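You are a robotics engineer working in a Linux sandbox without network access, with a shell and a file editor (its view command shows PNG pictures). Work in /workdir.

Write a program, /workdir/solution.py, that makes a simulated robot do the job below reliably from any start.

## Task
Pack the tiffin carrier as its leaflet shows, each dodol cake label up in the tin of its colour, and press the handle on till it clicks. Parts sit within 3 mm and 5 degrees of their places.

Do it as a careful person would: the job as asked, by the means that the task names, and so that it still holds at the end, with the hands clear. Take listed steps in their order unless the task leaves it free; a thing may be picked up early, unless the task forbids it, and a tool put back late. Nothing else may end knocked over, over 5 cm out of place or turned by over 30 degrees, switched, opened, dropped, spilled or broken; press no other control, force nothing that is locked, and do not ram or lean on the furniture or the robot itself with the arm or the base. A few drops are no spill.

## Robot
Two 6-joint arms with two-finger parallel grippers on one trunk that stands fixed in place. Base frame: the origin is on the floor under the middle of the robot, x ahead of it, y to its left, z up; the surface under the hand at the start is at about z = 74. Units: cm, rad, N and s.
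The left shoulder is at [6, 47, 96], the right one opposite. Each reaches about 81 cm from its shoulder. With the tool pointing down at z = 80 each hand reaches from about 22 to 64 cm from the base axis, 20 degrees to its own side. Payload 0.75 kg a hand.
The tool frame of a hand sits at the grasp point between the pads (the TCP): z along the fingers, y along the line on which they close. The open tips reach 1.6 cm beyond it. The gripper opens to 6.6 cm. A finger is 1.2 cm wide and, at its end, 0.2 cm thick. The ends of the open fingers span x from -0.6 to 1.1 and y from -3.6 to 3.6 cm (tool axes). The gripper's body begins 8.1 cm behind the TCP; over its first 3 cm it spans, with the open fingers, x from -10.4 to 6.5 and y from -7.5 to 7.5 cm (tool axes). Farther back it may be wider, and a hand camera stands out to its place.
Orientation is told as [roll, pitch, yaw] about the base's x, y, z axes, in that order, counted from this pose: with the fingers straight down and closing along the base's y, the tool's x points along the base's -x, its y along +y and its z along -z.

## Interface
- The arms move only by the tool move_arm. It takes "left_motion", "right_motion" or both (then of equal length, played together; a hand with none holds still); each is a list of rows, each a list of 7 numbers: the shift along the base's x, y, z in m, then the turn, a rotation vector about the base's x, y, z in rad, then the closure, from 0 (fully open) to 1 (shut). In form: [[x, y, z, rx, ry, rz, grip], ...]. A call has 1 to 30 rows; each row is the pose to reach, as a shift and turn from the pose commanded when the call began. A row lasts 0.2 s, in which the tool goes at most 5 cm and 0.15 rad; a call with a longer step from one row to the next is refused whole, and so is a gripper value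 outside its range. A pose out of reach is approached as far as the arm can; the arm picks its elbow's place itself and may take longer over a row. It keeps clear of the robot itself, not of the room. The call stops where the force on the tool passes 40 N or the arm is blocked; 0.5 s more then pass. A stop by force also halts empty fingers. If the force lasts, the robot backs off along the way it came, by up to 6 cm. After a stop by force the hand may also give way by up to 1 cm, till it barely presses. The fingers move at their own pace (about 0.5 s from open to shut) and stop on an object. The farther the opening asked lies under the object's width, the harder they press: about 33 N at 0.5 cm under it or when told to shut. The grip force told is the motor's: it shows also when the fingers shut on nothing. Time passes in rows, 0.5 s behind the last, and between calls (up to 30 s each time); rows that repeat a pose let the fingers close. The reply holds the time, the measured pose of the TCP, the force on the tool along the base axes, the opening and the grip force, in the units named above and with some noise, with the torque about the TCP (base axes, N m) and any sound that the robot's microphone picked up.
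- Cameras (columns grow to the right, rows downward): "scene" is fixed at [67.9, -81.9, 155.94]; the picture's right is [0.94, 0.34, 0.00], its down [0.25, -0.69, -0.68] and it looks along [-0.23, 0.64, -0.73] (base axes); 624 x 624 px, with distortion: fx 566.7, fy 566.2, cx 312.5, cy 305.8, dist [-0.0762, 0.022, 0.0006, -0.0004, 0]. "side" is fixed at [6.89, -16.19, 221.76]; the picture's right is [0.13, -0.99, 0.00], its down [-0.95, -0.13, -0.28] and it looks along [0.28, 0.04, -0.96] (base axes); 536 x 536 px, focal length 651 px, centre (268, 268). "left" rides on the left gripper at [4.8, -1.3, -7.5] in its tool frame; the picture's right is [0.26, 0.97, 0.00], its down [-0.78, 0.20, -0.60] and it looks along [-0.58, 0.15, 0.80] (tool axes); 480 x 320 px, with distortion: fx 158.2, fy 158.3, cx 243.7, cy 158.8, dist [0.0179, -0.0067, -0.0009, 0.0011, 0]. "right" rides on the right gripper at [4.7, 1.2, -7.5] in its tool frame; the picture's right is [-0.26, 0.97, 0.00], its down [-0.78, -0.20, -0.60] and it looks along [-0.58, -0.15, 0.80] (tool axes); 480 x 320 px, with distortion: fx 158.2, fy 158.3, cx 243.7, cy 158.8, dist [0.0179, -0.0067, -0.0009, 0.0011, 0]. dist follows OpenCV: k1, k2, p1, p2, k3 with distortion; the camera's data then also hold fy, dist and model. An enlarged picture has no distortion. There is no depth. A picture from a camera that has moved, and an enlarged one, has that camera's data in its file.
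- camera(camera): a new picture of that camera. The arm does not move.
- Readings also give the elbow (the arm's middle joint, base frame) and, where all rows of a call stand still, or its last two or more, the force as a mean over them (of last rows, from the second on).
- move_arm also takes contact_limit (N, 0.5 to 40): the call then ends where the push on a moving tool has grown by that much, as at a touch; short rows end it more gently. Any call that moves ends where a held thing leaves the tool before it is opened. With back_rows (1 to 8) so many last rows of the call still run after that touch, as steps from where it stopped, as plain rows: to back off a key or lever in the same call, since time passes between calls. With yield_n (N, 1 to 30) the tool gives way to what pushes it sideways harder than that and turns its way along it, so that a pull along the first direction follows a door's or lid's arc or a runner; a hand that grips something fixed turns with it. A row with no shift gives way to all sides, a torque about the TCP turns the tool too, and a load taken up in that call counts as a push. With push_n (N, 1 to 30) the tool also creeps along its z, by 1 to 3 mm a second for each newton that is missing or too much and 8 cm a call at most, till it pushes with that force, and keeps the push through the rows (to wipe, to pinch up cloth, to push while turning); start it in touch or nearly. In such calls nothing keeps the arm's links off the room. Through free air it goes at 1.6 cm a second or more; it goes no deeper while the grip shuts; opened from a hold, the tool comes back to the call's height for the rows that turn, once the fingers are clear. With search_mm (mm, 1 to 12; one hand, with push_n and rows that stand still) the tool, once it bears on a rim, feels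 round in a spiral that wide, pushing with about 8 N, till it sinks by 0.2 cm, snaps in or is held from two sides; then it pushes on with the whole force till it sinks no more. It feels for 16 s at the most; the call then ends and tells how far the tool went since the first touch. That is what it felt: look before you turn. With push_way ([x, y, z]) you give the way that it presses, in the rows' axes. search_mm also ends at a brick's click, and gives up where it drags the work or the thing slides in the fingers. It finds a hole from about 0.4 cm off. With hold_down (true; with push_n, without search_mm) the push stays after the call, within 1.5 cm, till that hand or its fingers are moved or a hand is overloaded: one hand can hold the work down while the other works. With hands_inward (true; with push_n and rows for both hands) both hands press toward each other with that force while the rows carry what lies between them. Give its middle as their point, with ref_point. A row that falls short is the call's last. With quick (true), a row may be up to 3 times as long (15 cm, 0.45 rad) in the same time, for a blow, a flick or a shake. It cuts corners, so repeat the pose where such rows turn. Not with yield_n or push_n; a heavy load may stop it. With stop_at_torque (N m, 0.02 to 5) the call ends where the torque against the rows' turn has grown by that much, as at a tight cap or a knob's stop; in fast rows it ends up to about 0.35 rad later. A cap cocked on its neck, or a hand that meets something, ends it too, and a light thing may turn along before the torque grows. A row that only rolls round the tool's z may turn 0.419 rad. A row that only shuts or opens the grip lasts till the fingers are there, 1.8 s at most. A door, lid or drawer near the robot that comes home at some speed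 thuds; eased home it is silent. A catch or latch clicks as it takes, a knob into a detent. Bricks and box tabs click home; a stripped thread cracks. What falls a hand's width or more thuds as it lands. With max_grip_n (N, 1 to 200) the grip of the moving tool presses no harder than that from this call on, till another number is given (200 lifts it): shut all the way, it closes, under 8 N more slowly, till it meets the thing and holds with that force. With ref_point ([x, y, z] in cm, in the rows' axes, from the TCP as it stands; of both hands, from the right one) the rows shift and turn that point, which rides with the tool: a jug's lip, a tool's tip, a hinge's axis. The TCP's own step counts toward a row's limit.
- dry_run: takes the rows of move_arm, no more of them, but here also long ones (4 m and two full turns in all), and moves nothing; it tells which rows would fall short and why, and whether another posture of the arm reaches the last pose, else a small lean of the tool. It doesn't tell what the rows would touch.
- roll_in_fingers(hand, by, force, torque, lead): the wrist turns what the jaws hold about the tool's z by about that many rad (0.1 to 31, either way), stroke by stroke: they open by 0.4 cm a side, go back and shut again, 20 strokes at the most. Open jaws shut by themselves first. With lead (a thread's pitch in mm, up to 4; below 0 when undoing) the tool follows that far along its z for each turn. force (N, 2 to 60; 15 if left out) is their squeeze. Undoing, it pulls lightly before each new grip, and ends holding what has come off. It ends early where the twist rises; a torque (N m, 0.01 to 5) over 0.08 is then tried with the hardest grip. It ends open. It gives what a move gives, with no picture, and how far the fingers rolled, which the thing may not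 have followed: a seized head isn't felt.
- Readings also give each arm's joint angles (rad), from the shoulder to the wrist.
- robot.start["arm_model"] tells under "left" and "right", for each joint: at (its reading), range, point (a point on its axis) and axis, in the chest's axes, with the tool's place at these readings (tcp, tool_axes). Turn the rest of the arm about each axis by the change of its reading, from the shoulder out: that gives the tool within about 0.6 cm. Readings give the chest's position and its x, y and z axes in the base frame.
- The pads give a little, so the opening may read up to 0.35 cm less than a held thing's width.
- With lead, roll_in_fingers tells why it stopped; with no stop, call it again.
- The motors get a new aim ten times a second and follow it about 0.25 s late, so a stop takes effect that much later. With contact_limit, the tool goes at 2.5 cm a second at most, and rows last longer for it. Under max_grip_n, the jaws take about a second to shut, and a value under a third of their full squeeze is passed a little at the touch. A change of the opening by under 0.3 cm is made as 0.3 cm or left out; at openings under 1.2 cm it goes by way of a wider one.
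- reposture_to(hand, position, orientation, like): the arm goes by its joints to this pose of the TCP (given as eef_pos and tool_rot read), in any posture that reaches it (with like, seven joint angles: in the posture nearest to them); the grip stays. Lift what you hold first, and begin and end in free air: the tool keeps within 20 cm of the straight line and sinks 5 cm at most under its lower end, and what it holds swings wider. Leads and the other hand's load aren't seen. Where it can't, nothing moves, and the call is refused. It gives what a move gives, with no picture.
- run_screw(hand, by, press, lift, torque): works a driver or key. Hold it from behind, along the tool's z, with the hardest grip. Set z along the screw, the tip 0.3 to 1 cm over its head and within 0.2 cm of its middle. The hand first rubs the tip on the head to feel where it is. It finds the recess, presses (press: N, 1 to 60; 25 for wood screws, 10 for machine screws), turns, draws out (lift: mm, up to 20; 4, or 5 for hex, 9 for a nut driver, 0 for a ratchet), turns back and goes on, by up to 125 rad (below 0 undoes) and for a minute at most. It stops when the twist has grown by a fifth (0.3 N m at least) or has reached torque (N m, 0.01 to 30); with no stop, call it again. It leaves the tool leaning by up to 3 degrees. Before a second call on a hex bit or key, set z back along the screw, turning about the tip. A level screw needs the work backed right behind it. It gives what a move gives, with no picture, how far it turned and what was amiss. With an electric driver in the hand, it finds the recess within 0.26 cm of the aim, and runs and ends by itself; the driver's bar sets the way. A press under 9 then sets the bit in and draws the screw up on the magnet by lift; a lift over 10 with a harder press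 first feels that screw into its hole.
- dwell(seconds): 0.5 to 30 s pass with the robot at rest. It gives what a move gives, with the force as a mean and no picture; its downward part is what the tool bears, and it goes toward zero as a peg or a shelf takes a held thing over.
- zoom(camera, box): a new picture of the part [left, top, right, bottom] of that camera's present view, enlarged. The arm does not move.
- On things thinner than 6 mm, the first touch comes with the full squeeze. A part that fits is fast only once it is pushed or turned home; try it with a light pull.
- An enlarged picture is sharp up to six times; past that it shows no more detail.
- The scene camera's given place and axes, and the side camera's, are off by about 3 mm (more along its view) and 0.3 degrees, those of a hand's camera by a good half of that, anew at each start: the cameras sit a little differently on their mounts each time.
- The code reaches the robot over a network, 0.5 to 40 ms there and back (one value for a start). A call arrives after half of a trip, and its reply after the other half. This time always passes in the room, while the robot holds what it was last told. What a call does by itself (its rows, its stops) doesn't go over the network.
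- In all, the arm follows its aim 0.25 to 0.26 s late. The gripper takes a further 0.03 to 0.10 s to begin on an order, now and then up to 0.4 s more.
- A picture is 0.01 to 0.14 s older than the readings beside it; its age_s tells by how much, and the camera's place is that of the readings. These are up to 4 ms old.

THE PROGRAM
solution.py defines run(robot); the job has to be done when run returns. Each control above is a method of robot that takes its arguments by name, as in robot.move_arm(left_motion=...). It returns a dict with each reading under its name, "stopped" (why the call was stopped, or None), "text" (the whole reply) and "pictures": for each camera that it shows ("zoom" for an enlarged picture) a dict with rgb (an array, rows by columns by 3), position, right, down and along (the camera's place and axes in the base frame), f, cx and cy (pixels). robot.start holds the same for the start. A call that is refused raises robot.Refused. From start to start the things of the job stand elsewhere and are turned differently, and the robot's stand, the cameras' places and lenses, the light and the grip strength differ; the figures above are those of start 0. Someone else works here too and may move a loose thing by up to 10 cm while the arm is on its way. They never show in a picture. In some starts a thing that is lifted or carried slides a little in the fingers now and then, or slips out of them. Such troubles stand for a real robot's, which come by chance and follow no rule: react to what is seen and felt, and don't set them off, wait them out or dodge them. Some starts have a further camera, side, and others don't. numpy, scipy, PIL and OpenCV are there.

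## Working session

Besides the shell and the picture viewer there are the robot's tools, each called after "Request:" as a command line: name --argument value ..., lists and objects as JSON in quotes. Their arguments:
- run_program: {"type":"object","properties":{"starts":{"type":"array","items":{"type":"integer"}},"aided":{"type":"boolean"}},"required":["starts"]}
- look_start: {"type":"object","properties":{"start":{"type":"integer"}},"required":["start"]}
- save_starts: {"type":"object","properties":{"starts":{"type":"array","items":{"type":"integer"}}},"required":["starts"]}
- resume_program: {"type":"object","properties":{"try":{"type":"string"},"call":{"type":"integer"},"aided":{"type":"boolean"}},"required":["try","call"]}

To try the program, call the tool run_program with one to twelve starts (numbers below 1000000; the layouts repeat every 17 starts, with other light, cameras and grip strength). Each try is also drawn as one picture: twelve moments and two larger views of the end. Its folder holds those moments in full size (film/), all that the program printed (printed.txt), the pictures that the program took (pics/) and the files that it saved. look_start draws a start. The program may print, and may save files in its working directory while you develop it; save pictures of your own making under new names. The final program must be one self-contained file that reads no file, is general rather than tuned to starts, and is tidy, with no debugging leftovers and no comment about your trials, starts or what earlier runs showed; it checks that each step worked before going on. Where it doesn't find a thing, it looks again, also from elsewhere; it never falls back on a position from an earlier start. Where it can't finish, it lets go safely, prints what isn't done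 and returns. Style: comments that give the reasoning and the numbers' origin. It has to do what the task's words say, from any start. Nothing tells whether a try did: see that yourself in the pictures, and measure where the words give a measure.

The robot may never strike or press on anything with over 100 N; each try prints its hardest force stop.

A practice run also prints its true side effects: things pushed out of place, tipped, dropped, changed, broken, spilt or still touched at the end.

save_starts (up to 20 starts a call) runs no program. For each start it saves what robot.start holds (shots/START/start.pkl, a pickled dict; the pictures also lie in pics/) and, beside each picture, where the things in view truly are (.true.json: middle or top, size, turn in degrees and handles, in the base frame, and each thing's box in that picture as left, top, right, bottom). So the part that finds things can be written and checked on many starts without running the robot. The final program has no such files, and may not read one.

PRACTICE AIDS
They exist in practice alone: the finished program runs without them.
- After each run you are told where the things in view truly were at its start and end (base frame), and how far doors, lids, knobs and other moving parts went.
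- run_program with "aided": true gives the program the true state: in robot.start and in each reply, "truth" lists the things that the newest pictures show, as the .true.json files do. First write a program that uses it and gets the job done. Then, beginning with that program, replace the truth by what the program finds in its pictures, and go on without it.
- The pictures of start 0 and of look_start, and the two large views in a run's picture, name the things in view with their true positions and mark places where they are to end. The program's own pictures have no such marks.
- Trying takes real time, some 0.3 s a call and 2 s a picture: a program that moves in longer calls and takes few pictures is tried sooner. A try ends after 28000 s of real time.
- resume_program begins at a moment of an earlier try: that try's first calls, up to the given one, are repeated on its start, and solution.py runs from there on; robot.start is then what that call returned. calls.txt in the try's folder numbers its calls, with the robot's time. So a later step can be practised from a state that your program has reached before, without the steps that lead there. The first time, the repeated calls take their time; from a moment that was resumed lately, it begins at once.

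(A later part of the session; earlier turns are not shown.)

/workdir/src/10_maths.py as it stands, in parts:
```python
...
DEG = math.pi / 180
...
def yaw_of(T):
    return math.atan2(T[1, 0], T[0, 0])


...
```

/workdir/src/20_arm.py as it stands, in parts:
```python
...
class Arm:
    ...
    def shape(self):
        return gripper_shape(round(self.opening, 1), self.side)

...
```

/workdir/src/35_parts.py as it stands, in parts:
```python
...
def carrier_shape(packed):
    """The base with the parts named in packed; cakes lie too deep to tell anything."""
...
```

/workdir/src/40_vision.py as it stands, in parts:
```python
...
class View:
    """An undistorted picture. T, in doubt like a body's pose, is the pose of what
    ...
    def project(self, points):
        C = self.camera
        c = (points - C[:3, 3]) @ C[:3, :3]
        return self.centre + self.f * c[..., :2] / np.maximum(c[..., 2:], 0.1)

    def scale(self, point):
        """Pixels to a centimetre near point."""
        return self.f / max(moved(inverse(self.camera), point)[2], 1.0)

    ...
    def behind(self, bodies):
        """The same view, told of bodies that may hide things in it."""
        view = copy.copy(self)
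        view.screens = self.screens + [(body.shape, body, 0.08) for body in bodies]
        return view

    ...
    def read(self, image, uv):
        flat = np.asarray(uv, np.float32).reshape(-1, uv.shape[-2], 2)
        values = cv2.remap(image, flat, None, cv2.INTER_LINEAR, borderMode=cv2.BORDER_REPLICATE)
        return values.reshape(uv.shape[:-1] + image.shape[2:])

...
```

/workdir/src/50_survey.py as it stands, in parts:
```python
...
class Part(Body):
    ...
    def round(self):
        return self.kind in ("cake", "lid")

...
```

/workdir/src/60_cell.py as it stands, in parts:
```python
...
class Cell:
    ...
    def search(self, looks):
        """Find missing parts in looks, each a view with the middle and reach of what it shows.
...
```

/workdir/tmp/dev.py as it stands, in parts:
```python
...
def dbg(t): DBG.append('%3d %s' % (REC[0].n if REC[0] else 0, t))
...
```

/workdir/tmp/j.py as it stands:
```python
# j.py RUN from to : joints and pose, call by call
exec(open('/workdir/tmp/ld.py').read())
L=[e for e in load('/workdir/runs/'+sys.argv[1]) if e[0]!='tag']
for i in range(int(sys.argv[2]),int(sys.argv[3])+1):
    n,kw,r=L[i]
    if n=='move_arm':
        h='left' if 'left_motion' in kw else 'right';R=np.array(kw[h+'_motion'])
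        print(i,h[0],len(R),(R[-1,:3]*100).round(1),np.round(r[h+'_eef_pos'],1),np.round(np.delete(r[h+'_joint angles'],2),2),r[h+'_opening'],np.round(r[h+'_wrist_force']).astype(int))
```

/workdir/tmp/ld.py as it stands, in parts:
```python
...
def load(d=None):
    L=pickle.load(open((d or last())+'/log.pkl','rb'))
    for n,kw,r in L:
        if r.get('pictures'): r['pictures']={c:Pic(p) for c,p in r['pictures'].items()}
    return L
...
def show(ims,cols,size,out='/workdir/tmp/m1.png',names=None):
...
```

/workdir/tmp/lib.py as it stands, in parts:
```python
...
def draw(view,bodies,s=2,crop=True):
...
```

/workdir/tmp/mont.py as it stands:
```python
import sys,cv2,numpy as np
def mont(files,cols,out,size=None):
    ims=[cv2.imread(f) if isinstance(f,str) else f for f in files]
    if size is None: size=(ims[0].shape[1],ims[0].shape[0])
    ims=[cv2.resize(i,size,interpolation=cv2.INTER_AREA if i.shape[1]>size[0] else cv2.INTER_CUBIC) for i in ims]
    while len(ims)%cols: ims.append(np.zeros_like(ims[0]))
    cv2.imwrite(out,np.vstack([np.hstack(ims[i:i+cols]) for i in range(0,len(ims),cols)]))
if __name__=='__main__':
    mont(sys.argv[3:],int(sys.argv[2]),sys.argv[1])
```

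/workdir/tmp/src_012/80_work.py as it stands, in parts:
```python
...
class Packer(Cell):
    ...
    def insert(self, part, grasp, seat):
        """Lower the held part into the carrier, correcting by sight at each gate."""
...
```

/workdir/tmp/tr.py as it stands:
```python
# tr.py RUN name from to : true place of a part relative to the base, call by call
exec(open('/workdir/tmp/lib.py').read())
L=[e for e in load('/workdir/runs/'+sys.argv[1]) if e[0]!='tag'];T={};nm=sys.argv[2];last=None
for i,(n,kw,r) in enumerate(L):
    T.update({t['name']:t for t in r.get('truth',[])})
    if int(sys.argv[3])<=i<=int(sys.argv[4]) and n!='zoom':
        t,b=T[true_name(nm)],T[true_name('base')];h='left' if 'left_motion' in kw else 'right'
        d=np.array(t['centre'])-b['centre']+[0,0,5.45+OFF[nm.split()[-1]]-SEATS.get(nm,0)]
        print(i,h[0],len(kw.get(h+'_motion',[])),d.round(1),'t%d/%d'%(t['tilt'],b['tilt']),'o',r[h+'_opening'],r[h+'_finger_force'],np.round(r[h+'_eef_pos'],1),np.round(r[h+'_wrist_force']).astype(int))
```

View /workdir/tmp/m1.png

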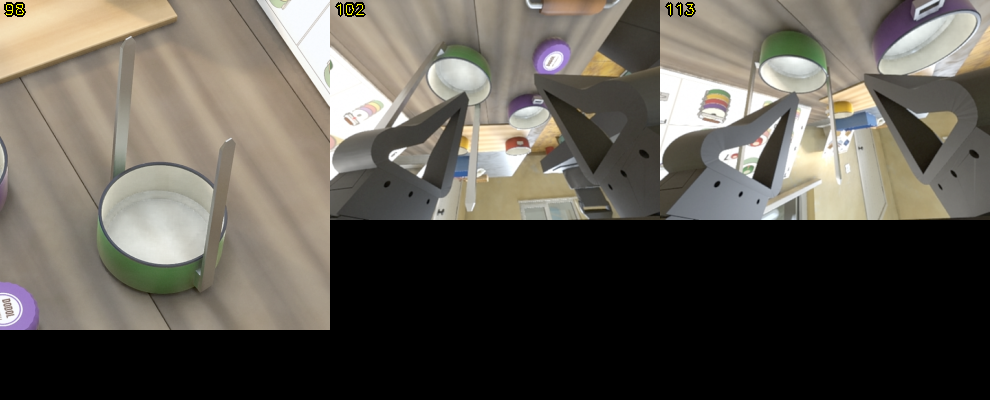

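```bash
cd /workdir; awk '$1<103' runs/013_start106/dbg.txt | grep -E "base|TROUBLE" | cut -c1-210 | tr -s ' '; cat tmp/dev.py | head -70
```

```text
 42 TROUBLE the right arm stopped in row 6 (right hand): the held thing left the tool; the commanded pose is now the measured one
 98 MOVE base right final=False lean=14 level=True [48.1 0.5 78.5] -> [ 47. -24. 79.3] vs[-1.2 -0.2 0.0 t0/0 y-0]
102 sight base 0.58 d=(1.61 0.98 -0.19|-1.7 -0.1 5.3)


import pickle, traceback, time, re
TRUTH = {}
class Rec:
    """records all calls"""
    def __init__(s, robot):
        s._r = robot; s.start = robot.start; s.Refused = robot.Refused; s.log = [('start', {}, robot.start)]; s.sounds = []; s.n = 0
    def __getattr__(s, n):
        def f(**kw):
            r = getattr(s._r, n)(**kw); s.log.append((n, kw, dict(r, pictures={c: dict(p, rgb=cv2.imencode('.png', p['rgb'])[1].tobytes()) for c, p in r.get('pictures', {}).items()}))); s.n += 1
            TRUTH.update({t['name']: t for t in r.get('truth', [])})
            extra = [l for l in r['text'].split('\n') if n != 'zoom' and not re.match(r'(time|left_|right_|chest|left joints|right joints)', l)]
            if extra: s.sounds += extra; dbg('  ## ' + ' / '.join(extra)[:300])
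            return r
        return f
    def heard(s):
        o, s.sounds = s.sounds, []; return len(o)
    def tag(s, name, **kw): s.log.append(('tag', dict(name=name, **kw), {}))
    def save(s): pickle.dump(s.log, open('log.pkl', 'wb'))
DBG = []; REC = [None]
def dbg(t): DBG.append('%3d %s' % (REC[0].n if REC[0] else 0, t))
def fmt(d): return '(%.2f %.2f %.2f|%.1f %.1f %.1f)' % (*d[:3], *(d[3:] / DEG))
def true_name(n): return dict(base='green tiffin tin', lid='tiffin lid', handle='tiffin handle').get(n) or n.replace(' tin', ' tiffin tin').replace(' cake', ' dodol cake')
OFF = dict(base=-5.45, tin=2.25, cake=1.3, lid=-.8, handle=-2.45)
def centre(p): return p.T[:3, 3] - OFF[p.kind] * p.T[:3, 2]
def vs(p):
    t = TRUTH.get(true_name(p.name))
    if not t: return ''
    return 'vs[%.1f %.1f %.1f t%.0f/%d y%.0f]' % (*(centre(p) - t['centre']), tilt_of(p.T) / DEG, t['tilt'], 0 if p.round else wrap(yaw_of(p.T) / DEG - t['yaw'], 180))
def vs_rel(p, c):
    t, u = TRUTH.get(true_name(p.name)), TRUTH.get(true_name('base'))
    if not (t and u): return ''
    return 'rel[%.2f %.2f %.2f t%d/%d y%.0f]' % (*(centre(p) - centre(c) - t['centre'] + u['centre']), t['tilt'], u['tilt'], 0 if p.round else wrap((yaw_of(p.T) - yaw_of(c.T)) / DEG - t['yaw'] + u['yaw'], 180))
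def dbg_parts(cell, what):
    if REC[0]: REC[0].tag(what, parts={n: p.T for n, p in cell.parts.items()}, boards=list(cell.boards), packed=cell.packed, truth=dict(TRUTH))
    bad = [f'{n} {vs(p)}' for n, p in cell.parts.items() if true_name(n) in TRUTH and norm(centre(p) - TRUTH[true_name(n)]['centre']) > 1.3]
    dbg(f'{what}: boards={len(cell.boards)} missing={cell.missing} {bad or ""}')
def dbg_watch(free, poses, scores, fits):
    far, near, carrier, part = [copy.copy(k) for k in free]
    far.T, near.T, carrier.T, part.T = poses
    dbg(f"   watch {np.round(100*np.array(scores)).astype(int)} {np.argmax([sum(f[0]) for f in fits])} dt={norm(difference(near.prior,near.T)[:3]):.2f} {vs_rel(part,carrier)}")
    if REC[0]: REC[0].tag('watch', far=far.camera, near=near.camera, tool=near.T, carrier=carrier.T, part=part.T, pname=part.name, truth=dict(TRUTH))
def dbg_lead(p, s): pass
def dbg_track(p, name, s):
    if name != p.name or s < SEEN: dbg(f'  untracked {p.name} as {name} {s:.2f} {vs(p)}')
def true_misfit(p):
    t, b = TRUTH.get(true_name(p.name)), TRUTH.get(true_name('base'))
    if not (t and b): return ''
    d = np.array(t['centre']) - b['centre'] + [0, 0, 5.45 + OFF[p.kind] - SEATS[p.name]]
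    return 'true[%.1f %.1f %.1f t%d]' % (*d, t['tilt'])
real_run = run
def run(robot):
    REC[0] = robot = Rec(robot); t0 = time.process_time()
    try: real_run(robot)
    except Exception:
        dbg(traceback.format_exc()); print(traceback.format_exc()[-400:])
    finally:
        dbg('cpu %.0f mem %d' % (time.process_time() - t0, __import__('resource').getrusage(0).ru_maxrss // 1024)); open('dbg.txt', 'w').write('\n'.join(DBG) + '\n'); robot.save()
```

```bash
cd /workdir; awk '$1<80' runs/013_start101/dbg.txt | grep -vE "err=|opening|at grasp" | cut -c1-230 | tr -s ' ' | head -50; python tmp/j.py 013_start101 45 49
```

```text
 0 travel left n=11 least=5.8 ends=5.8 top=110 to [ 11. 20. 104.]
 1 travel right n=11 least=5.8 ends=5.8 top=105 to [ 11. -20. 104.]
 8 survey: boards=2 missing=[] ['base vs[-0.6 -1.2 0.8 t0/0 y-0]']
 9 MOVE lid right final=False lean=0 level=True [ 46.9 -41. 75.4] -> [ 44. -45. 75.4] vs[0.1 -0.1 -0.0 t0/0 y0]
 9 travel right n=20 least=5.8 ends=5.8 top=104 to [ 46.9 -41. 86.9]
 13 sight lid 0.84 d=(-0.19 0.01 0.03|0.9 0.3 0.0)
 16 sight lid 0.82 d=(0.06 -0.05 -0.04|-0.0 0.2 -0.0)
 22 hold lid 0.78 d=(0.00 -0.22 -0.09|-0.0 0.1 -0.0) vs[0.0 0.1 0.2 t0/0 y0]
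 22 travel right n=5 least=3.9 ends=3.9 top=82 to [ 44. -44.8 81.5]
 24 hold lid 0.79 d=(0.03 -0.03 0.04|0.1 0.0 -0.0) vs[-0.0 -0.1 0.1 t0/0 y0]
 26 put d=(-0.13 -0.01 -0.01|0.1 0.2 -0.1)
 28 travel right n=21 least=4.7 ends=4.7 top=104 to [ 11. -20. 104.]
 33 untracked red tin as red tin 0.22 vs[-1.0 1.2 -0.8 t0/10 y-77]
 33 untracked purple tin as None 0.17 vs[2.2 -3.1 0.9 t10/8 y1]
 33 survey: boards=2 missing=[] ['base vs[-0.7 -1.2 0.8 t0/0 y-0]']
 34 MOVE purple cake right final=False lean=0 level=True [ 54.1 -22.5 77.4] -> [ 51.5 -19.5 77.4] vs[-0.3 -0.3 0.3 t0/11 y0]
 34 travel right n=22 least=2.0 ends=2.0 top=104 to [ 54.1 -22.5 86.2]
 38 sight purple cake 0.79 d=(0.26 0.39 -0.63|-6.4 -0.5 0.0)
 40 sight purple cake 0.69 d=(0.10 -0.23 0.14|-7.5 1.6 -0.0)
 46 hold purple cake 0.75 d=(-0.31 -0.38 -0.11|-0.8 -1.3 0.0) vs[0.0 -0.1 0.3 t1/11 y0]
 46 travel right n=32 least=1.6 ends=1.6 top=98 to [ 51.7 -19.9 80.9]
 47 ## right hand out of reach, approached as far as the arm can: row 6 (row 6: the arm is stretched; short by 0.6 cm and 0.0 rad)
 47 TROUBLE the right arm fell 12 cm short
 47 travel right n=8 least=1.4 ends=1.4 top=98 to [ 54.5 -21.6 80.9]
 49 hold purple cake 0.76 d=(-0.02 -0.00 0.05|0.0 0.0 -0.0) vs[-0.2 -0.6 0.2 t2/10 y0]
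 51 put d=(-0.05 -0.03 0.16|-0.2 0.3 0.0)
 53 travel right n=27 least=1.3 ends=1.3 top=104 to [ 11. -20. 104.]
 57 untracked red tin as None 0.21 vs[-4.0 -3.2 -0.8 t0/10 y2]
 57 untracked purple tin as purple tin 0.22 vs[-0.7 -1.4 1.1 t12/8 y68]
 57 survey: boards=2 missing=[] ['base vs[-0.7 -1.2 0.8 t0/0 y-0]']
 58 MOVE purple cake right final=False lean=0 level=True [ 54.1 -21.9 77.4] -> [ 51.5 -19.5 77.4] vs[-0.3 -0.4 0.4 t0/10 y0]
 58 travel right n=26 least=2.0 ends=2.0 top=105 to [ 54.1 -21.9 86.2]
 62 sight purple cake 0.78 d=(-0.08 0.35 0.11|-5.8 0.7 0.0)
 64 sight purple cake 0.77 d=(0.08 -0.54 -0.19|-2.1 0.8 0.0)
 70 hold purple cake 0.73 d=(0.29 -0.43 0.29|-0.7 0.0 0.0) vs[-0.5 -0.3 0.2 t1/10 y0]
 70 travel right n=28 least=1.4 ends=1.4 top=104 to [ 51.8 -19. 80.4]
 71 ## right hand out of reach, approached as far as the arm can: row 20 (row 20: the arm is stretched; short by 0.4 cm and 0.087 rad)
 71 TROUBLE the right arm fell 24 cm short
 71 travel right n=22 least=1.2 ends=1.4 top=104 to [ 53.8 -21.2 80.4]
 73 hold purple cake 0.72 d=(-0.00 0.02 0.00|-0.4 0.0 0.0) vs[-0.2 -0.8 0.5 t1/9 y0]
 75 put d=(0.01 -0.06 0.22|-0.2 0.1 0.0)
 77 travel right n=21 least=1.3 ends=1.6 top=104 to [ 11. -20. 104.]
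45 r 6 [0.3 0.2 4.8] [ 54.4 -21.6  79.7] [ 0.53  0.97  0.9  -0.12  1.39  0.03] 5.44 [ 1  0 -6]
47 r 30 [-3.   1.9  5. ] [ 54.6 -21.6  97.4] [ 0.53  0.98  0.27 -0.13  1.99 -0.04] 5.44 [-5 -4 -1]
48 r 10 [ -0.1   0.1 -16.9] [ 54.2 -21.5  80.9] [ 0.53  0.92  0.95 -0.12  1.36  0.04] 5.44 [2 2 2]
```

```bash
cd /workdir; cat > tmp/b.py <<'E'
exec(open('/workdir/tmp/lib.py').read())
L=load('/workdir/runs/'+sys.argv[1]);Z_=[r['pictures']['zoom'] for n,kw,r in L if n=='zoom']
S=[kw for n,kw,r in L if n=='tag' and kw['name']=='survey'][0]
print([(np.round(b[:3,3],1),round(yaw_of(b)/DEG)) for b in S['boards']])
print([(n,t['centre'],t['yaw']) for n,t in S['truth'].items() if 'board' in n])
ims=[draw(View(p),[Part('board',b) for b in S['boards']],1,False) for p in Z_[:3]]
show(ims,3,(440,440))
E
python tmp/b.py 013_start101; cat tmp/hs.py; ls shots | head -50 | tr '\n' ' '
```

```text
[(array([ 47.4, -36.5,  74.8]), -1), (array([55.5, -9.2, 74.8]), 90)]
[('tiffin cake board', [47.3, -36.4, 74.4], -90.0)]
# hs.py RUN [every] : replays the surveys of a try from scratch
exec(open('/workdir/tmp/lib.py').read().replace(".replace('#D return','return')",".replace('#D return','return').replace('#D dbg_lead','dbg_lead')"));import time
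L=load('/workdir/runs/'+sys.argv[1]);Zs=[];k=-1;S=0;t0=time.time();E={};SC={}
def dbg_lead(p,s):
    if p.name in c.missing or p.name in c.parts:
        t=kw['truth'][true_name(p.name)];SC.setdefault((p.kind,bool(norm(versus(p,t)[0][:2])<2.5)),[]).append(s)
class RB:
    start=L[0][2];q=[]
    def zoom(s,**kw): return dict(pictures=dict(zoom=s.q.pop(0)))
for n,kw,r in L:
    if n!='tag': k+=1
    if n=='zoom' and kw['camera']=='scene' : Zs.append((k,kw['box'],r['pictures']['zoom']))
    if n=='tag' and kw['name']=='survey':
        S+=1
        if S==1: boxes=[z[1] for z in Zs[:3]]
        if S%int(sys.argv[2] if len(sys.argv)>2 else 2)!=1: continue
        c=Cell(RB());c.packed=kw['packed'];RB.q=[[z[2] for z in Zs if z[1]==b][-1] for b in boxes]
        c.boards=list(kw['boards']);c.search(c.tiles('scene'))
        bad=[]
        for m,p in c.parts.items():
            e,t,y=versus(p,kw['truth'][true_name(m)]);E.setdefault(p.kind,[]).append([norm(e),abs(t),abs(y)])
            if norm(e)>1.6 or abs(t)>9 or abs(y)>10: bad.append('%s %s t%.0f y%.0f'%(m,e.round(1),t,y))
        if bad or c.missing: print(k,c.missing,bad)
print({m:np.median(v,0).round(1).tolist() for m,v in E.items()},S,'%ds'%(time.time()-t0))
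print({k[0]+'+-'[not k[1]]:np.round(np.sort(v)[:2] if k[1] else np.sort(v)[-2:],2).tolist() for k,v in sorted(SC.items())})
0 1 10 11 12 13 14 15 16 2 3 4 5 6 7 8 9 
```

View /workdir/tmp/m1.png

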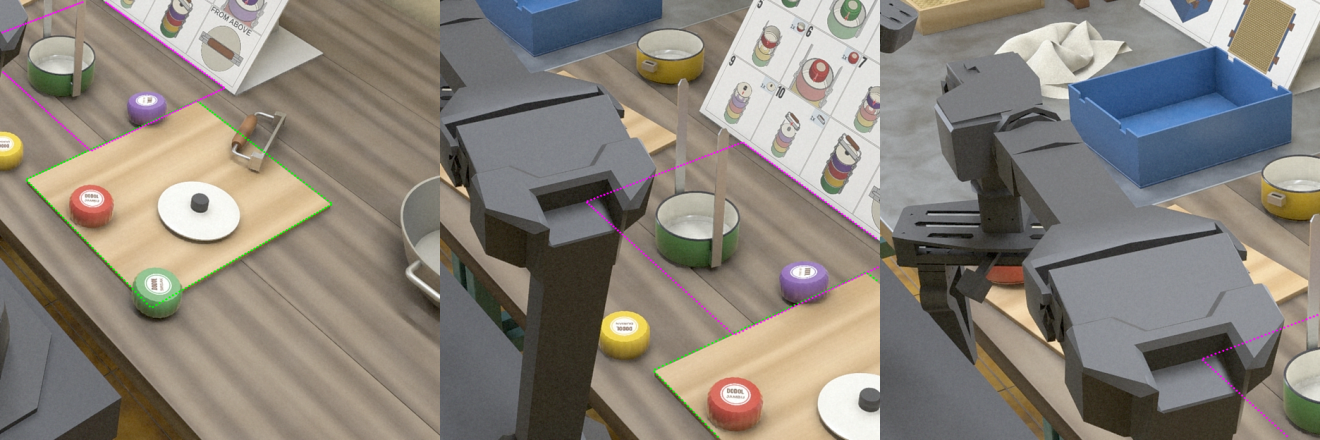

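```bash
cd /workdir; python - <<'E'
import pickle,glob,numpy as np,sys
sys.path.insert(0,'tmp')
from ld import *
for s in range(17):
    S=pickle.load(open(f'shots/{s}/start.pkl','rb'));p=S['pictures']
    print(s,np.round(p['scene']['position']),np.round(p['scene']['along'],2),round(p['scene']['f']),p['scene']['rgb'].shape[:2],np.round(p['side']['position']) if 'side' in p else '-',np.round(S['chest position']))
for s in (101,103,104,105,106,107,108,109):
    p=load(f'/workdir/runs/013_start{s}')[0][2]['pictures'];print(s,s%17,np.round(p['scene']['position']),np.round(p['side']['position']) if 'side' in p else '-')
E
```

```text
0 [ 68. -82. 156.] [-0.23  0.64 -0.73] 567 (624, 624) [  7. -16. 222.] [-0. -0. 96.]
1 [ 76. -62. 156.] [-0.36  0.55 -0.76] 539 (624, 624) [ 23.  -1. 185.] [-0.  0. 96.]
2 [  -6. -125.  211.] [ 0.27  0.65 -0.71] 778 (624, 624) [ 51. -12. 191.] [ 0.  0. 96.]
3 [  12. -106.  160.] [ 0.25  0.77 -0.58] 778 (624, 624) [ -2. -11. 216.] [-0.  0. 96.]
4 [  7. -90. 181.] [ 0.22  0.66 -0.72] 778 (624, 624) [  0. -18. 214.] [-0. -0. 96.]
5 [ 73. -75. 154.] [-0.32  0.64 -0.7 ] 574 (624, 624) [  2.  18. 220.] [ 0.  0. 96.]
6 [ 12. -49. 169.] [ 0.22  0.51 -0.83] 558 (624, 624) [ -5.  31. 215.] [ 0. -0. 96.]
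7 [ 87. -65. 157.] [-0.39  0.52 -0.75] 524 (624, 624) [  6.   7. 188.] [ 0.  0. 96.]
8 [-12. -81. 190.] [ 0.33  0.54 -0.78] 696 (624, 624) [ 59.  23. 185.] [ 0. -0. 96.]
9 [ 99.  51. 143.] [-0.57 -0.52 -0.64] 519 (624, 624) [  8. -31. 213.] [ 0. -0. 96.]
10 [ -3. -78. 186.] [ 0.33  0.57 -0.75] 694 (624, 624) [ 54.  -4. 223.] [ 0. -0. 96.]
11 [ 19. -84. 149.] [ 0.2   0.72 -0.67] 558 (624, 624) [ 19.   2. 192.] [ 0. -0. 96.]
12 [ 70.  52. 164.] [-0.31 -0.46 -0.83] 528 (624, 624) [  2.  13. 217.] [-0.  0. 96.]
13 [  3. -63. 172.] [ 0.36  0.49 -0.79] 514 (624, 624) [ -4. -11. 223.] [ 0.  0. 96.]
14 [ 11. -81. 150.] [ 0.32  0.68 -0.66] 568 (624, 624) [  1.  12. 220.] [-0. -0. 96.]
15 [   0. -103.  180.] [ 0.24  0.67 -0.7 ] 751 (624, 624) [ 20. -10. 191.] [ 0.  0. 96.]
16 [ 20. -89. 141.] [ 0.27  0.76 -0.6 ] 598 (624, 624) [ 54.  -8. 191.] [-0. -0. 96.]
101 16 [-22. -99. 162.] [ 20.  -6. 189.]
103 1 [ 15. -79. 140.] [ 23.   1. 184.]
104 2 [ 12. -69. 177.] [ 24.  18. 189.]
105 3 [ 98.  42. 161.] [  6.  34. 216.]
106 4 [  4. -70. 196.] [  8.  -6. 181.]
107 5 [ 36. -84. 152.] [ -5.  12. 219.]
108 6 [ 91.  58. 156.] [-53. -89. 204.]
109 7 [   4. -118.  161.] [ 27. -20. 192.]
```

Request:
save_starts --starts '[5000,5001,5002,5003,5004,5005,5006,5007,5008,5009,5010,5011,5012,5013,5014,5015,5016,5017,5018,5019]'

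```text
shots/5000: start.pkl, pics/000_scene.true.json, pics/000_right.true.json, pics/000_left.true.json, pics/000_side.true.json
shots/5001: start.pkl, pics/000_scene.true.json, pics/000_right.true.json, pics/000_left.true.json, pics/000_side.true.json
shots/5002: start.pkl, pics/000_scene.true.json, pics/000_right.true.json, pics/000_left.true.json, pics/000_side.true.json
shots/5003: start.pkl, pics/000_scene.true.json, pics/000_right.true.json, pics/000_left.true.json, pics/000_side.true.json
shots/5004: start.pkl, pics/000_scene.true.json, pics/000_right.true.json, pics/000_left.true.json, pics/000_side.true.json
shots/5005: start.pkl, pics/000_scene.true.json, pics/000_right.true.json, pics/000_left.true.json, pics/000_side.true.json
shots/5006: start.pkl, pics/000_scene.true.json, pics/000_right.true.json, pics/000_left.true.json, pics/000_side.true.json
shots/5007: start.pkl, pics/000_scene.true.json, pics/000_right.true.json, pics/000_left.true.json, pics/000_side.true.json
shots/5008: start.pkl, pics/000_scene.true.json, pics/000_right.true.json, pics/000_left.true.json, pics/000_side.true.json
shots/5009: start.pkl, pics/000_scene.true.json, pics/000_right.true.json, pics/000_left.true.json, pics/000_side.true.json
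shots/5010: start.pkl, pics/000_scene.true.json, pics/000_right.true.json, pics/000_left.true.json, pics/000_side.true.json
shots/5011: start.pkl, pics/000_scene.true.json, pics/000_right.true.json, pics/000_left.true.json, pics/000_side.true.json
shots/5012: start.pkl, pics/000_scene.true.json, pics/000_right.true.json, pics/000_left.true.json, pics/000_side.true.json
shots/5013: start.pkl, pics/000_scene.true.json, pics/000_right.true.json, pics/000_left.true.json, pics/000_side.true.json
shots/5014: start.pkl, pics/000_scene.true.json, pics/000_right.true.json, pics/000_left.true.json, pics/000_side.true.json
shots/5015: start.pkl, pics/000_scene.true.json, pics/000_right.true.json, pics/000_left.true.json, pics/000_side.true.json
shots/5016: start.pkl, pics/000_scene.true.json, pics/000_right.true.json, pics/000_left.true.json, pics/000_side.true.json
shots/5017: start.pkl, pics/000_scene.true.json, pics/000_right.true.json, pics/000_left.true.json, pics/000_side.true.json
shots/5018: start.pkl, pics/000_scene.true.json, pics/000_right.true.json, pics/000_left.true.json, pics/000_side.true.json
shots/5019: start.pkl, pics/000_scene.true.json, pics/000_right.true.json, pics/000_left.true.json, pics/000_side.true.json
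```

Request:
save_starts --starts '[5020,5021,5022,5023,5024,5025,5026,5027,5028,5029,5030,5031,5032,5033]'

```text
shots/5020: start.pkl, pics/000_scene.true.json, pics/000_right.true.json, pics/000_left.true.json, pics/000_side.true.json
shots/5021: start.pkl, pics/000_scene.true.json, pics/000_right.true.json, pics/000_left.true.json, pics/000_side.true.json
shots/5022: start.pkl, pics/000_scene.true.json, pics/000_right.true.json, pics/000_left.true.json, pics/000_side.true.json
shots/5023: start.pkl, pics/000_scene.true.json, pics/000_right.true.json, pics/000_left.true.json, pics/000_side.true.json
shots/5024: start.pkl, pics/000_scene.true.json, pics/000_right.true.json, pics/000_left.true.json, pics/000_side.true.json
shots/5025: start.pkl, pics/000_scene.true.json, pics/000_right.true.json, pics/000_left.true.json, pics/000_side.true.json
shots/5026: start.pkl, pics/000_scene.true.json, pics/000_right.true.json, pics/000_left.true.json, pics/000_side.true.json
shots/5027: start.pkl, pics/000_scene.true.json, pics/000_right.true.json, pics/000_left.true.json, pics/000_side.true.json
shots/5028: start.pkl, pics/000_scene.true.json, pics/000_right.true.json, pics/000_left.true.json, pics/000_side.true.json
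shots/5029: start.pkl, pics/000_scene.true.json, pics/000_right.true.json, pics/000_left.true.json, pics/000_side.true.json
shots/5030: start.pkl, pics/000_scene.true.json, pics/000_right.true.json, pics/000_left.true.json, pics/000_side.true.json
shots/5031: start.pkl, pics/000_scene.true.json, pics/000_right.true.json, pics/000_left.true.json, pics/000_side.true.json
shots/5032: start.pkl, pics/000_scene.true.json, pics/000_right.true.json, pics/000_left.true.json, pics/000_side.true.json
shots/5033: start.pkl, pics/000_scene.true.json, pics/000_right.true.json, pics/000_left.true.json, pics/000_side.true.json
```

```bash
cd /workdir; python - <<'E'
import pickle,glob,numpy as np,sys,json
for s in range(5000,5034):
    S=pickle.load(open(f'shots/{s}/start.pkl','rb'));p=S['pictures']
    T={}
    for f in glob.glob(f'shots/{s}/pics/*.true.json'):
        j=json.load(open(f));j=j if isinstance(j,list) else j.get('things',j)
        for t in j: T[t['name']]=t
    B=[(n.split()[1][0],np.round(t.get('centre',t.get('middle'))[:2]).astype(int).tolist(),int(t['yaw'])) for n,t in sorted(T.items()) if 'tiffin' in n and 'board' in n] if s<5017 else ''
    print(s,np.round(p['scene']['position']).astype(int),np.round(p['side']['position']).astype(int) if 'side' in p else '-',B)
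E
```

```text
5000 [ 22 -88 147] [ 27   0 189] [('t', [53, 24], -90)]
5001 [ 87 -63 148] [ 25  13 188] [('c', [48, -27], -92), ('t', [48, 30], -91)]
5002 [  -9 -109  213] [  8  17 216] [('c', [47, -26], -95), ('t', [47, 34], -90)]
5003 [ -42 -113  204] [ 20   7 189] [('c', [42, -34], -99), ('t', [42, 26], -90)]
5004 [ 98  56 152] [ 12  29 183] [('c', [44, -24], -96), ('t', [42, 37], -99)]
5005 [ 77 -49 175] [-11  11 218] [('t', [43, 23], -92)]
5006 [  7 -68 162] [ 45   5 191] [('c', [45, -34], -99), ('t', [42, 28], -90)]
5007 [101  19 164] [ 18 -25 180] [('c', [49, -36], -90), ('t', [49, 22], -99)]
5008 [  7 -55 161] [ 58   3 188] [('c', [46, -26], -88), ('t', [45, 30], -87)]
5009 [ 20 -80 153] [ 20   4 192] [('c', [42, -34], -84), ('t', [40, 29], -87)]
5010 [ 15 -81 140] [ 32   6 223] [('c', [42, -32], -90), ('t', [40, 26], -86)]
5011 [ 14 -61 178] [  8 -17 227] [('t', [47, 31], -96)]
5012 [ -65 -111  193] [ 10 -20 192] [('t', [47, 27], -87)]
5013 [ 88  44 163] [ 20  -8 190] [('c', [44, -38], -88), ('t', [44, 23], -89)]
5014 [ -17 -129  199] [  8   8 221] [('c', [47, -36], -90), ('t', [45, 22], -82)]
5015 [-48  91 200] [ 12 -27 222] [('c', [46, -36], -92), ('t', [44, 22], -91)]
5016 [ 84 -63 148] [ 21  -6 184] [('c', [42, -32], -90), ('t', [44, 26], -89)]
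5017 [104   3 170] [-11 -96 232] 
5018 [ 27 -58 167] [ 17  17 185] 
5019 [106  -7 157] [ 19  62 157] 
5020 [ 18  76 145] [ 60  25 185] 
5021 [-56 -85 204] [  1  -3 182] 
5022 [ 62 -76 161] [ 15  19 188] 
5023 [  9 -86 140] [ -1   4 184] 
5024 [ 98 -28 168] [ 21  -5 183] 
5025 [ 14 -72 146] [ 57  -8 187] 
5026 [ -20 -121  209] [ 19  14 191] 
5027 [ 76  41 169] [ 17   9 185] 
5028 [ -21 -109  207] [ -4   6 214] 
5029 [-35 103 206] [ 24  18 189] 
5030 [ -51 -131  177] [ 64   4 189] 
5031 [ 19 -61 171] [ 84  28 216] 
5032 [  0  37 168] [ 54  -9 191] 
5033 [-83 121 223] [ 18  -9 183] 
```

```bash
cd /workdir; for s in 101 103 104 105 106 107 108 109; do echo "== $s"; python - $s <<'E'
import sys,re
L=open(f'/workdir/runs/013_start{sys.argv[1]}/dbg.txt').read().split('\n');cur=None;w=''
for i,l in enumerate(L):
    m=re.search(r'MOVE (.*?) (left|right)',l)
    if m: cur=m.group(1)
    if cur and 'cake' in cur:
        if 'watch' in l: pw,w=w,re.search(r'rel\[(\S+ \S+ \S+) t(\d+)',l).group(1,2)
        if 'released' in l: print(l.split()[0],cur[0],'pre-err',pw[0],'t'+pw[1],'| post-err',w[0],'|',re.sub(r'\s+',' ',l.split('released')[1]))
E
done
```

```text
== 101
203 g pre-err 0.11 -0.24 -0.21 t0 | post-err 0.04 -0.09 0.03 |  [ 0.43 -0.06 0.05] true[-0.5 0.1 0.0 t0]
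226 g pre-err 0.13 -0.15 -0.12 t3 | post-err 0.12 0.02 0.03 |  [ 0.18 -0.05 0.05] true[-0.3 0.1 0.0 t0]
368 y pre-err -0.14 -0.06 0.06 t0 | post-err -0.05 -0.19 -0.02 |  [ 0.17 -0.11 0.05] true[0.1 0.1 0.0 t0]
== 103
132 g pre-err 0.14 -0.08 -0.07 t1 | post-err -0.01 -0.02 0.02 |  [ 0.32 -0.01 0.03] true[-0.1 -0.3 0.0 t0]
161 g pre-err 0.14 -0.10 -0.06 t3 | post-err 0.01 -0.02 0.03 |  [ 0.21 -0.05 0.05] true[-0.3 0.1 0.0 t0]
299 y pre-err 0.08 0.02 0.19 t1 | post-err 0.11 -0.01 -0.00 |  [ 0.28 -0.04 0.03] true[0.0 -0.2 0.0 t0]
448 r pre-err 0.18 -0.22 -0.11 t1 | post-err 0.05 -0.02 0.01 |  [ 0.22 -0.09 0.05] true[-0.2 0.2 0.0 t0]
565 p pre-err 0.03 -0.04 0.12 t1 | post-err 0.01 0.05 0.04 |  [ 0.07 -0.02 0.04] true[-0.1 -0.1 0.0 t0]
== 104
144 g pre-err 0.12 -0.11 -0.07 t0 | post-err 0.08 -0.03 0.01 |  [ 0.1 -0.07 0.05] true[-0.2 0.0 0.0 t0]
345 y pre-err 0.07 0.11 0.15 t1 | post-err 0.14 0.04 -0.00 |  [ 0.25 -0.09 0.05] true[-0.3 -0.2 0.0 t0]
373 y pre-err 0.17 -0.09 -0.17 t3 | post-err 0.08 0.02 0.03 |  [ 0.21 -0. 0.03] true[-0.2 0.2 0.0 t0]
505 r pre-err 0.03 0.22 0.07 t2 | post-err 0.06 0.01 0.01 |  [ 0.14 -0.05 0.04] true[-0.1 -0.1 0.0 t0]
635 p pre-err -0.00 0.15 0.19 t0 | post-err 0.18 0.08 0.01 |  [ 0.18 -0.03 0.03] true[-0.1 -0.2 0.0 t0]
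== 105
215 g pre-err 0.22 -0.04 -0.09 t1 | post-err 0.05 0.01 0.01 |  [ 0.22 -0.05 0.04] true[-0.3 -0.1 0.0 t0]
362 y pre-err 0.15 0.00 -0.02 t1 | post-err 0.08 0.06 0.06 |  [0.23 0.07 0.01] true[-0.3 -0.1 0.0 t0]
505 r pre-err 0.30 -0.11 0.00 t1 | post-err 0.05 -0.06 -0.02 |  [ 0.37 -0.01 0.01] true[-0.4 0.0 0.0 t0]
530 r pre-err 0.34 -0.06 0.02 t2 | post-err 0.13 -0.00 0.01 |  [ 0.36 -0.03 0.03] true[-0.5 -0.1 0.0 t0]
570 r pre-err 0.42 -0.15 -0.06 t2 | post-err 0.14 -0.08 -0.04 |  [ 0.58 -0.06 0.02] true[-0.7 0.1 0.0 t0]
599 r pre-err 0.37 -0.02 -0.00 t2 | post-err 0.11 -0.09 -0.03 |  [ 0.3 -0.03 0.02] true[-0.3 -0.1 0.0 t0]
723 p pre-err -0.01 0.02 0.06 t1 | post-err 0.04 -0.05 0.01 |  [0.15 0.01 0.02] true[-0.2 0.0 0.0 t0]
== 106
179 g pre-err -0.10 -0.04 0.14 t1 | post-err -0.02 -0.04 0.02 |  [ 0.1 -0.03 0.04] true[0.0 0.1 0.0 t0]
331 y pre-err 0.05 -0.01 0.16 t0 | post-err 0.11 -0.05 0.02 |  [0.08 0. 0.03] true[-0.1 0.0 0.0 t0]
456 r pre-err -0.04 0.05 0.17 t0 | post-err 0.13 0.00 0.01 |  [ 0.09 -0.06 0.04] true[-0.1 0.0 0.0 t0]
578 p pre-err 0.04 0.05 0.11 t0 | post-err 0.03 0.07 0.02 |  [0.05 0.01 0.02] true[0.0 -0.1 0.0 t0]
== 107
160 g pre-err 0.13 -0.15 -0.07 t2 | post-err 0.07 -0.05 -0.02 |  [ 0.32 -0.1 0.05] true[-0.3 0.3 0.0 t0]
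200 g pre-err 0.16 -0.13 0.00 t1 | post-err 0.18 -0.05 -0.04 |  [ 0.08 -0.14 0.05] true[-0.2 0.0 0.0 t0]
418 y pre-err 0.16 -0.44 -0.14 t8 | post-err 0.00 -0.07 0.08 |  [0.05 0.1 0.01] true[0.1 0.1 0.0 t0]
639 r pre-err 0.01 0.07 -0.00 t1 | post-err 0.01 -0.12 0.02 |  [ 0.37 -0.01 0.03] true[0.1 -0.2 0.0 t0]
669 r pre-err -0.05 0.11 -0.06 t1 | post-err 0.03 -0.02 0.06 |  [0.61 0.04 0.03] true[0.4 -0.4 0.0 t0]
692 r pre-err -0.05 0.21 -0.07 t1 | post-err 0.06 0.07 0.07 |  [0.23 0.09 0.01] true[0.1 -0.2 0.0 t0]
726 r pre-err -0.03 0.01 -0.00 t2 | post-err 0.10 0.04 -0.00 |  [ 0.02 -0.01 0.02] true[-0.1 0.0 0.0 t0]
853 p pre-err 0.27 0.11 -0.07 t2 | post-err 0.01 0.03 -0.00 |  [ 0.37 -0.06 0.04] true[-0.4 0.0 0.0 t0]
879 p pre-err 0.26 0.05 -0.15 t1 | post-err 0.05 0.00 0.05 |  [0.24 0.03 0.02] true[-0.3 0.1 0.0 t0]
901 p pre-err 0.12 0.04 -0.01 t2 | post-err 0.03 -0.03 0.01 |  [ 0.28 -0.02 0.03] true[-0.3 -0.1 0.0 t0]
928 p pre-err 0.10 0.18 0.03 t5 | post-err -0.03 0.06 0.02 |  [ 0.33 -0.04 0.04] true[-0.3 0.0 0.0 t0]
== 108
137 g pre-err -0.04 0.03 0.13 t1 | post-err 0.07 0.00 0.02 |  [ 0.12 -0.02 0.03] true[0.0 0.0 0.0 t0]
311 y pre-err -0.02 0.09 0.08 t1 | post-err 0.11 -0.02 0.01 |  [ 0.16 -0.06 0.04] true[0.0 0.1 0.0 t0]
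441 r pre-err 0.01 0.11 0.13 t0 | post-err 0.23 0.01 -0.02 |  [ 0.19 -0.09 0.04] true[-0.1 0.1 0.0 t0]
583 p pre-err 0.09 0.07 0.08 t2 | post-err 0.03 0.05 0.03 |  [0.09 0. 0.03] true[0.0 -0.1 0.0 t0]
== 109
103 g pre-err 0.28 -0.05 -0.33 t1 | post-err 0.04 0.06 0.04 |  [0.2 0. 0.03] true[-0.2 0.1 0.0 t0]
233 y pre-err 0.03 -0.04 0.14 t0 | post-err 0.16 -0.12 -0.01 |  [ 0.21 -0.1 0.05] true[0.0 0.1 0.0 t0]
361 r pre-err 0.11 0.01 0.13 t1 | post-err -0.00 0.06 -0.06 |  [ 0.15 -0.15 0.05] true[-0.1 -0.1 0.0 t0]
503 p pre-err 0.11 -0.14 -0.05 t2 | post-err 0.15 -0.10 -0.10 |  [ 0.17 -0.16 0.04] true[-0.1 0.0 0.0 t0]
```

```bash
cd /workdir; grep -E "^5(0[0-9]|[1-7][0-9]) .*(watch|gate|down|released)" runs/013_start105/dbg.txt | cut -c1-120 | tr -s ' ' | tail -14; python tmp/tr.py 013_start105 "red cake" 556 570; cat > tmp/w2.py <<'E'
# w2.py RUN call : large drawing of the watch fits, cropped round the part
exec(open('/workdir/tmp/lib.py').read())
L=load('/workdir/runs/'+sys.argv[1]);ims=[];k=-1;Zs=[];packed=();names=[]
for n,kw,r in L:
    if n!='tag': k+=1
    if n=='zoom': Zs.append(r['pictures']['zoom'])
    if n=='tag' and 'packed' in kw: packed=kw['packed']
    if n=='tag' and kw['name']=='watch' and str(k) in sys.argv[2:]:
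        c=Part('base',kw['carrier']);c.shape=carrier_shape(packed);p=Part(kw['pname'],kw['part'])
        for pic,C in((Zs[-2],kw['far']),(Zs[-1],kw['near'])):
            v=View(pic);v.T=C;v=v.behind([c,p]);im=draw(v,[c,p],4,False);u=v.project(p.T[:3,3])*4;r_=7*v.scale(p.T[:3,3])*4
            ims.append(im[max(0,int(u[1]-r_)):int(u[1]+r_),max(0,int(u[0]-r_)):int(u[0]+r_)]);names.append(k)
show(ims,2,(520,620),names=names)
E
python tmp/w2.py 013_start105 565 570
```

```text
544 watch [56 48 52 49] 3 dt=0.06 rel[0.32 -0.07 -0.00 t1/0 y0]
544 gate 0 h=1.2 0.23 -0.22 t5.7 c0.0
547 watch [56 48 51 47] 4 dt=0.01 rel[0.33 -0.10 -0.03 t2/0 y0]
547 gate 0 h=1.2 0.07 0.07 t5.2 c0.1
557 watch [55 49 52 48] 2 dt=0.05 rel[0.31 0.02 -0.02 t1/0 y0]
557 gate 1 h=0.2 0.11 0.20 t5.9 c0.1
562 watch [55 48 52 46] 3 dt=0.07 rel[0.36 -0.12 -0.04 t2/0 y0]
562 gate 1 h=0.2 0.14 -0.08 t5.1 c0.1
565 watch [56 50 50 44] 1 dt=0.03 rel[0.42 -0.15 -0.06 t2/0 y0]
565 gate 1 h=0.2 0.04 0.01 t4.9 c0.1
565 down [0.04 0.26 0.09]
570 watch [57 54 55 63] 4 dt=0.68 rel[0.14 -0.08 -0.04 t0/0 y0]
570 released [ 0.58 -0.06 0.02] true[-0.7 0.1 0.0 t0]
575 watch [55 55 52 60] 1 dt=0.60 rel[0.11 -0.03 0.04 t0/0 y0]
558 r 3 [-0.4  0.1  0.8] t2/0 o 5.52 3.6 [ 48.9 -22.5  86.5] [-5 -3  0]
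559 r 3 [-0.5 -0.2  0.5] t2/0 o 5.52 3.7 [ 48.8 -22.8  86.2] [-9 -6 -1]
560 r 3 [-0.4 -0.1  0.5] t2/0 o 5.52 3.3 [ 48.9 -22.7  86.2] [-8 -5 -1]
563 r 3 [-0.5  0.1  0.5] t2/0 o 5.52 3.4 [ 48.9 -22.6  86.4] [-9 -5  0]
566 r 3 [-0.7  0.1  0. ] t0/0 o 6.03 0.0 [ 48.8 -22.6  86.4] [-2 -2  0]
567 r 5 [-0.7  0.1  0. ] t0/0 o 6.03 0.0 [ 49.  -22.4  88.1] [ 3  1 -4]
568 r 9 [-0.7  0.1  0. ] t0/0 o 6.03 0.0 [ 49.2 -22.3  97.9] [ 1  2 -4]
```

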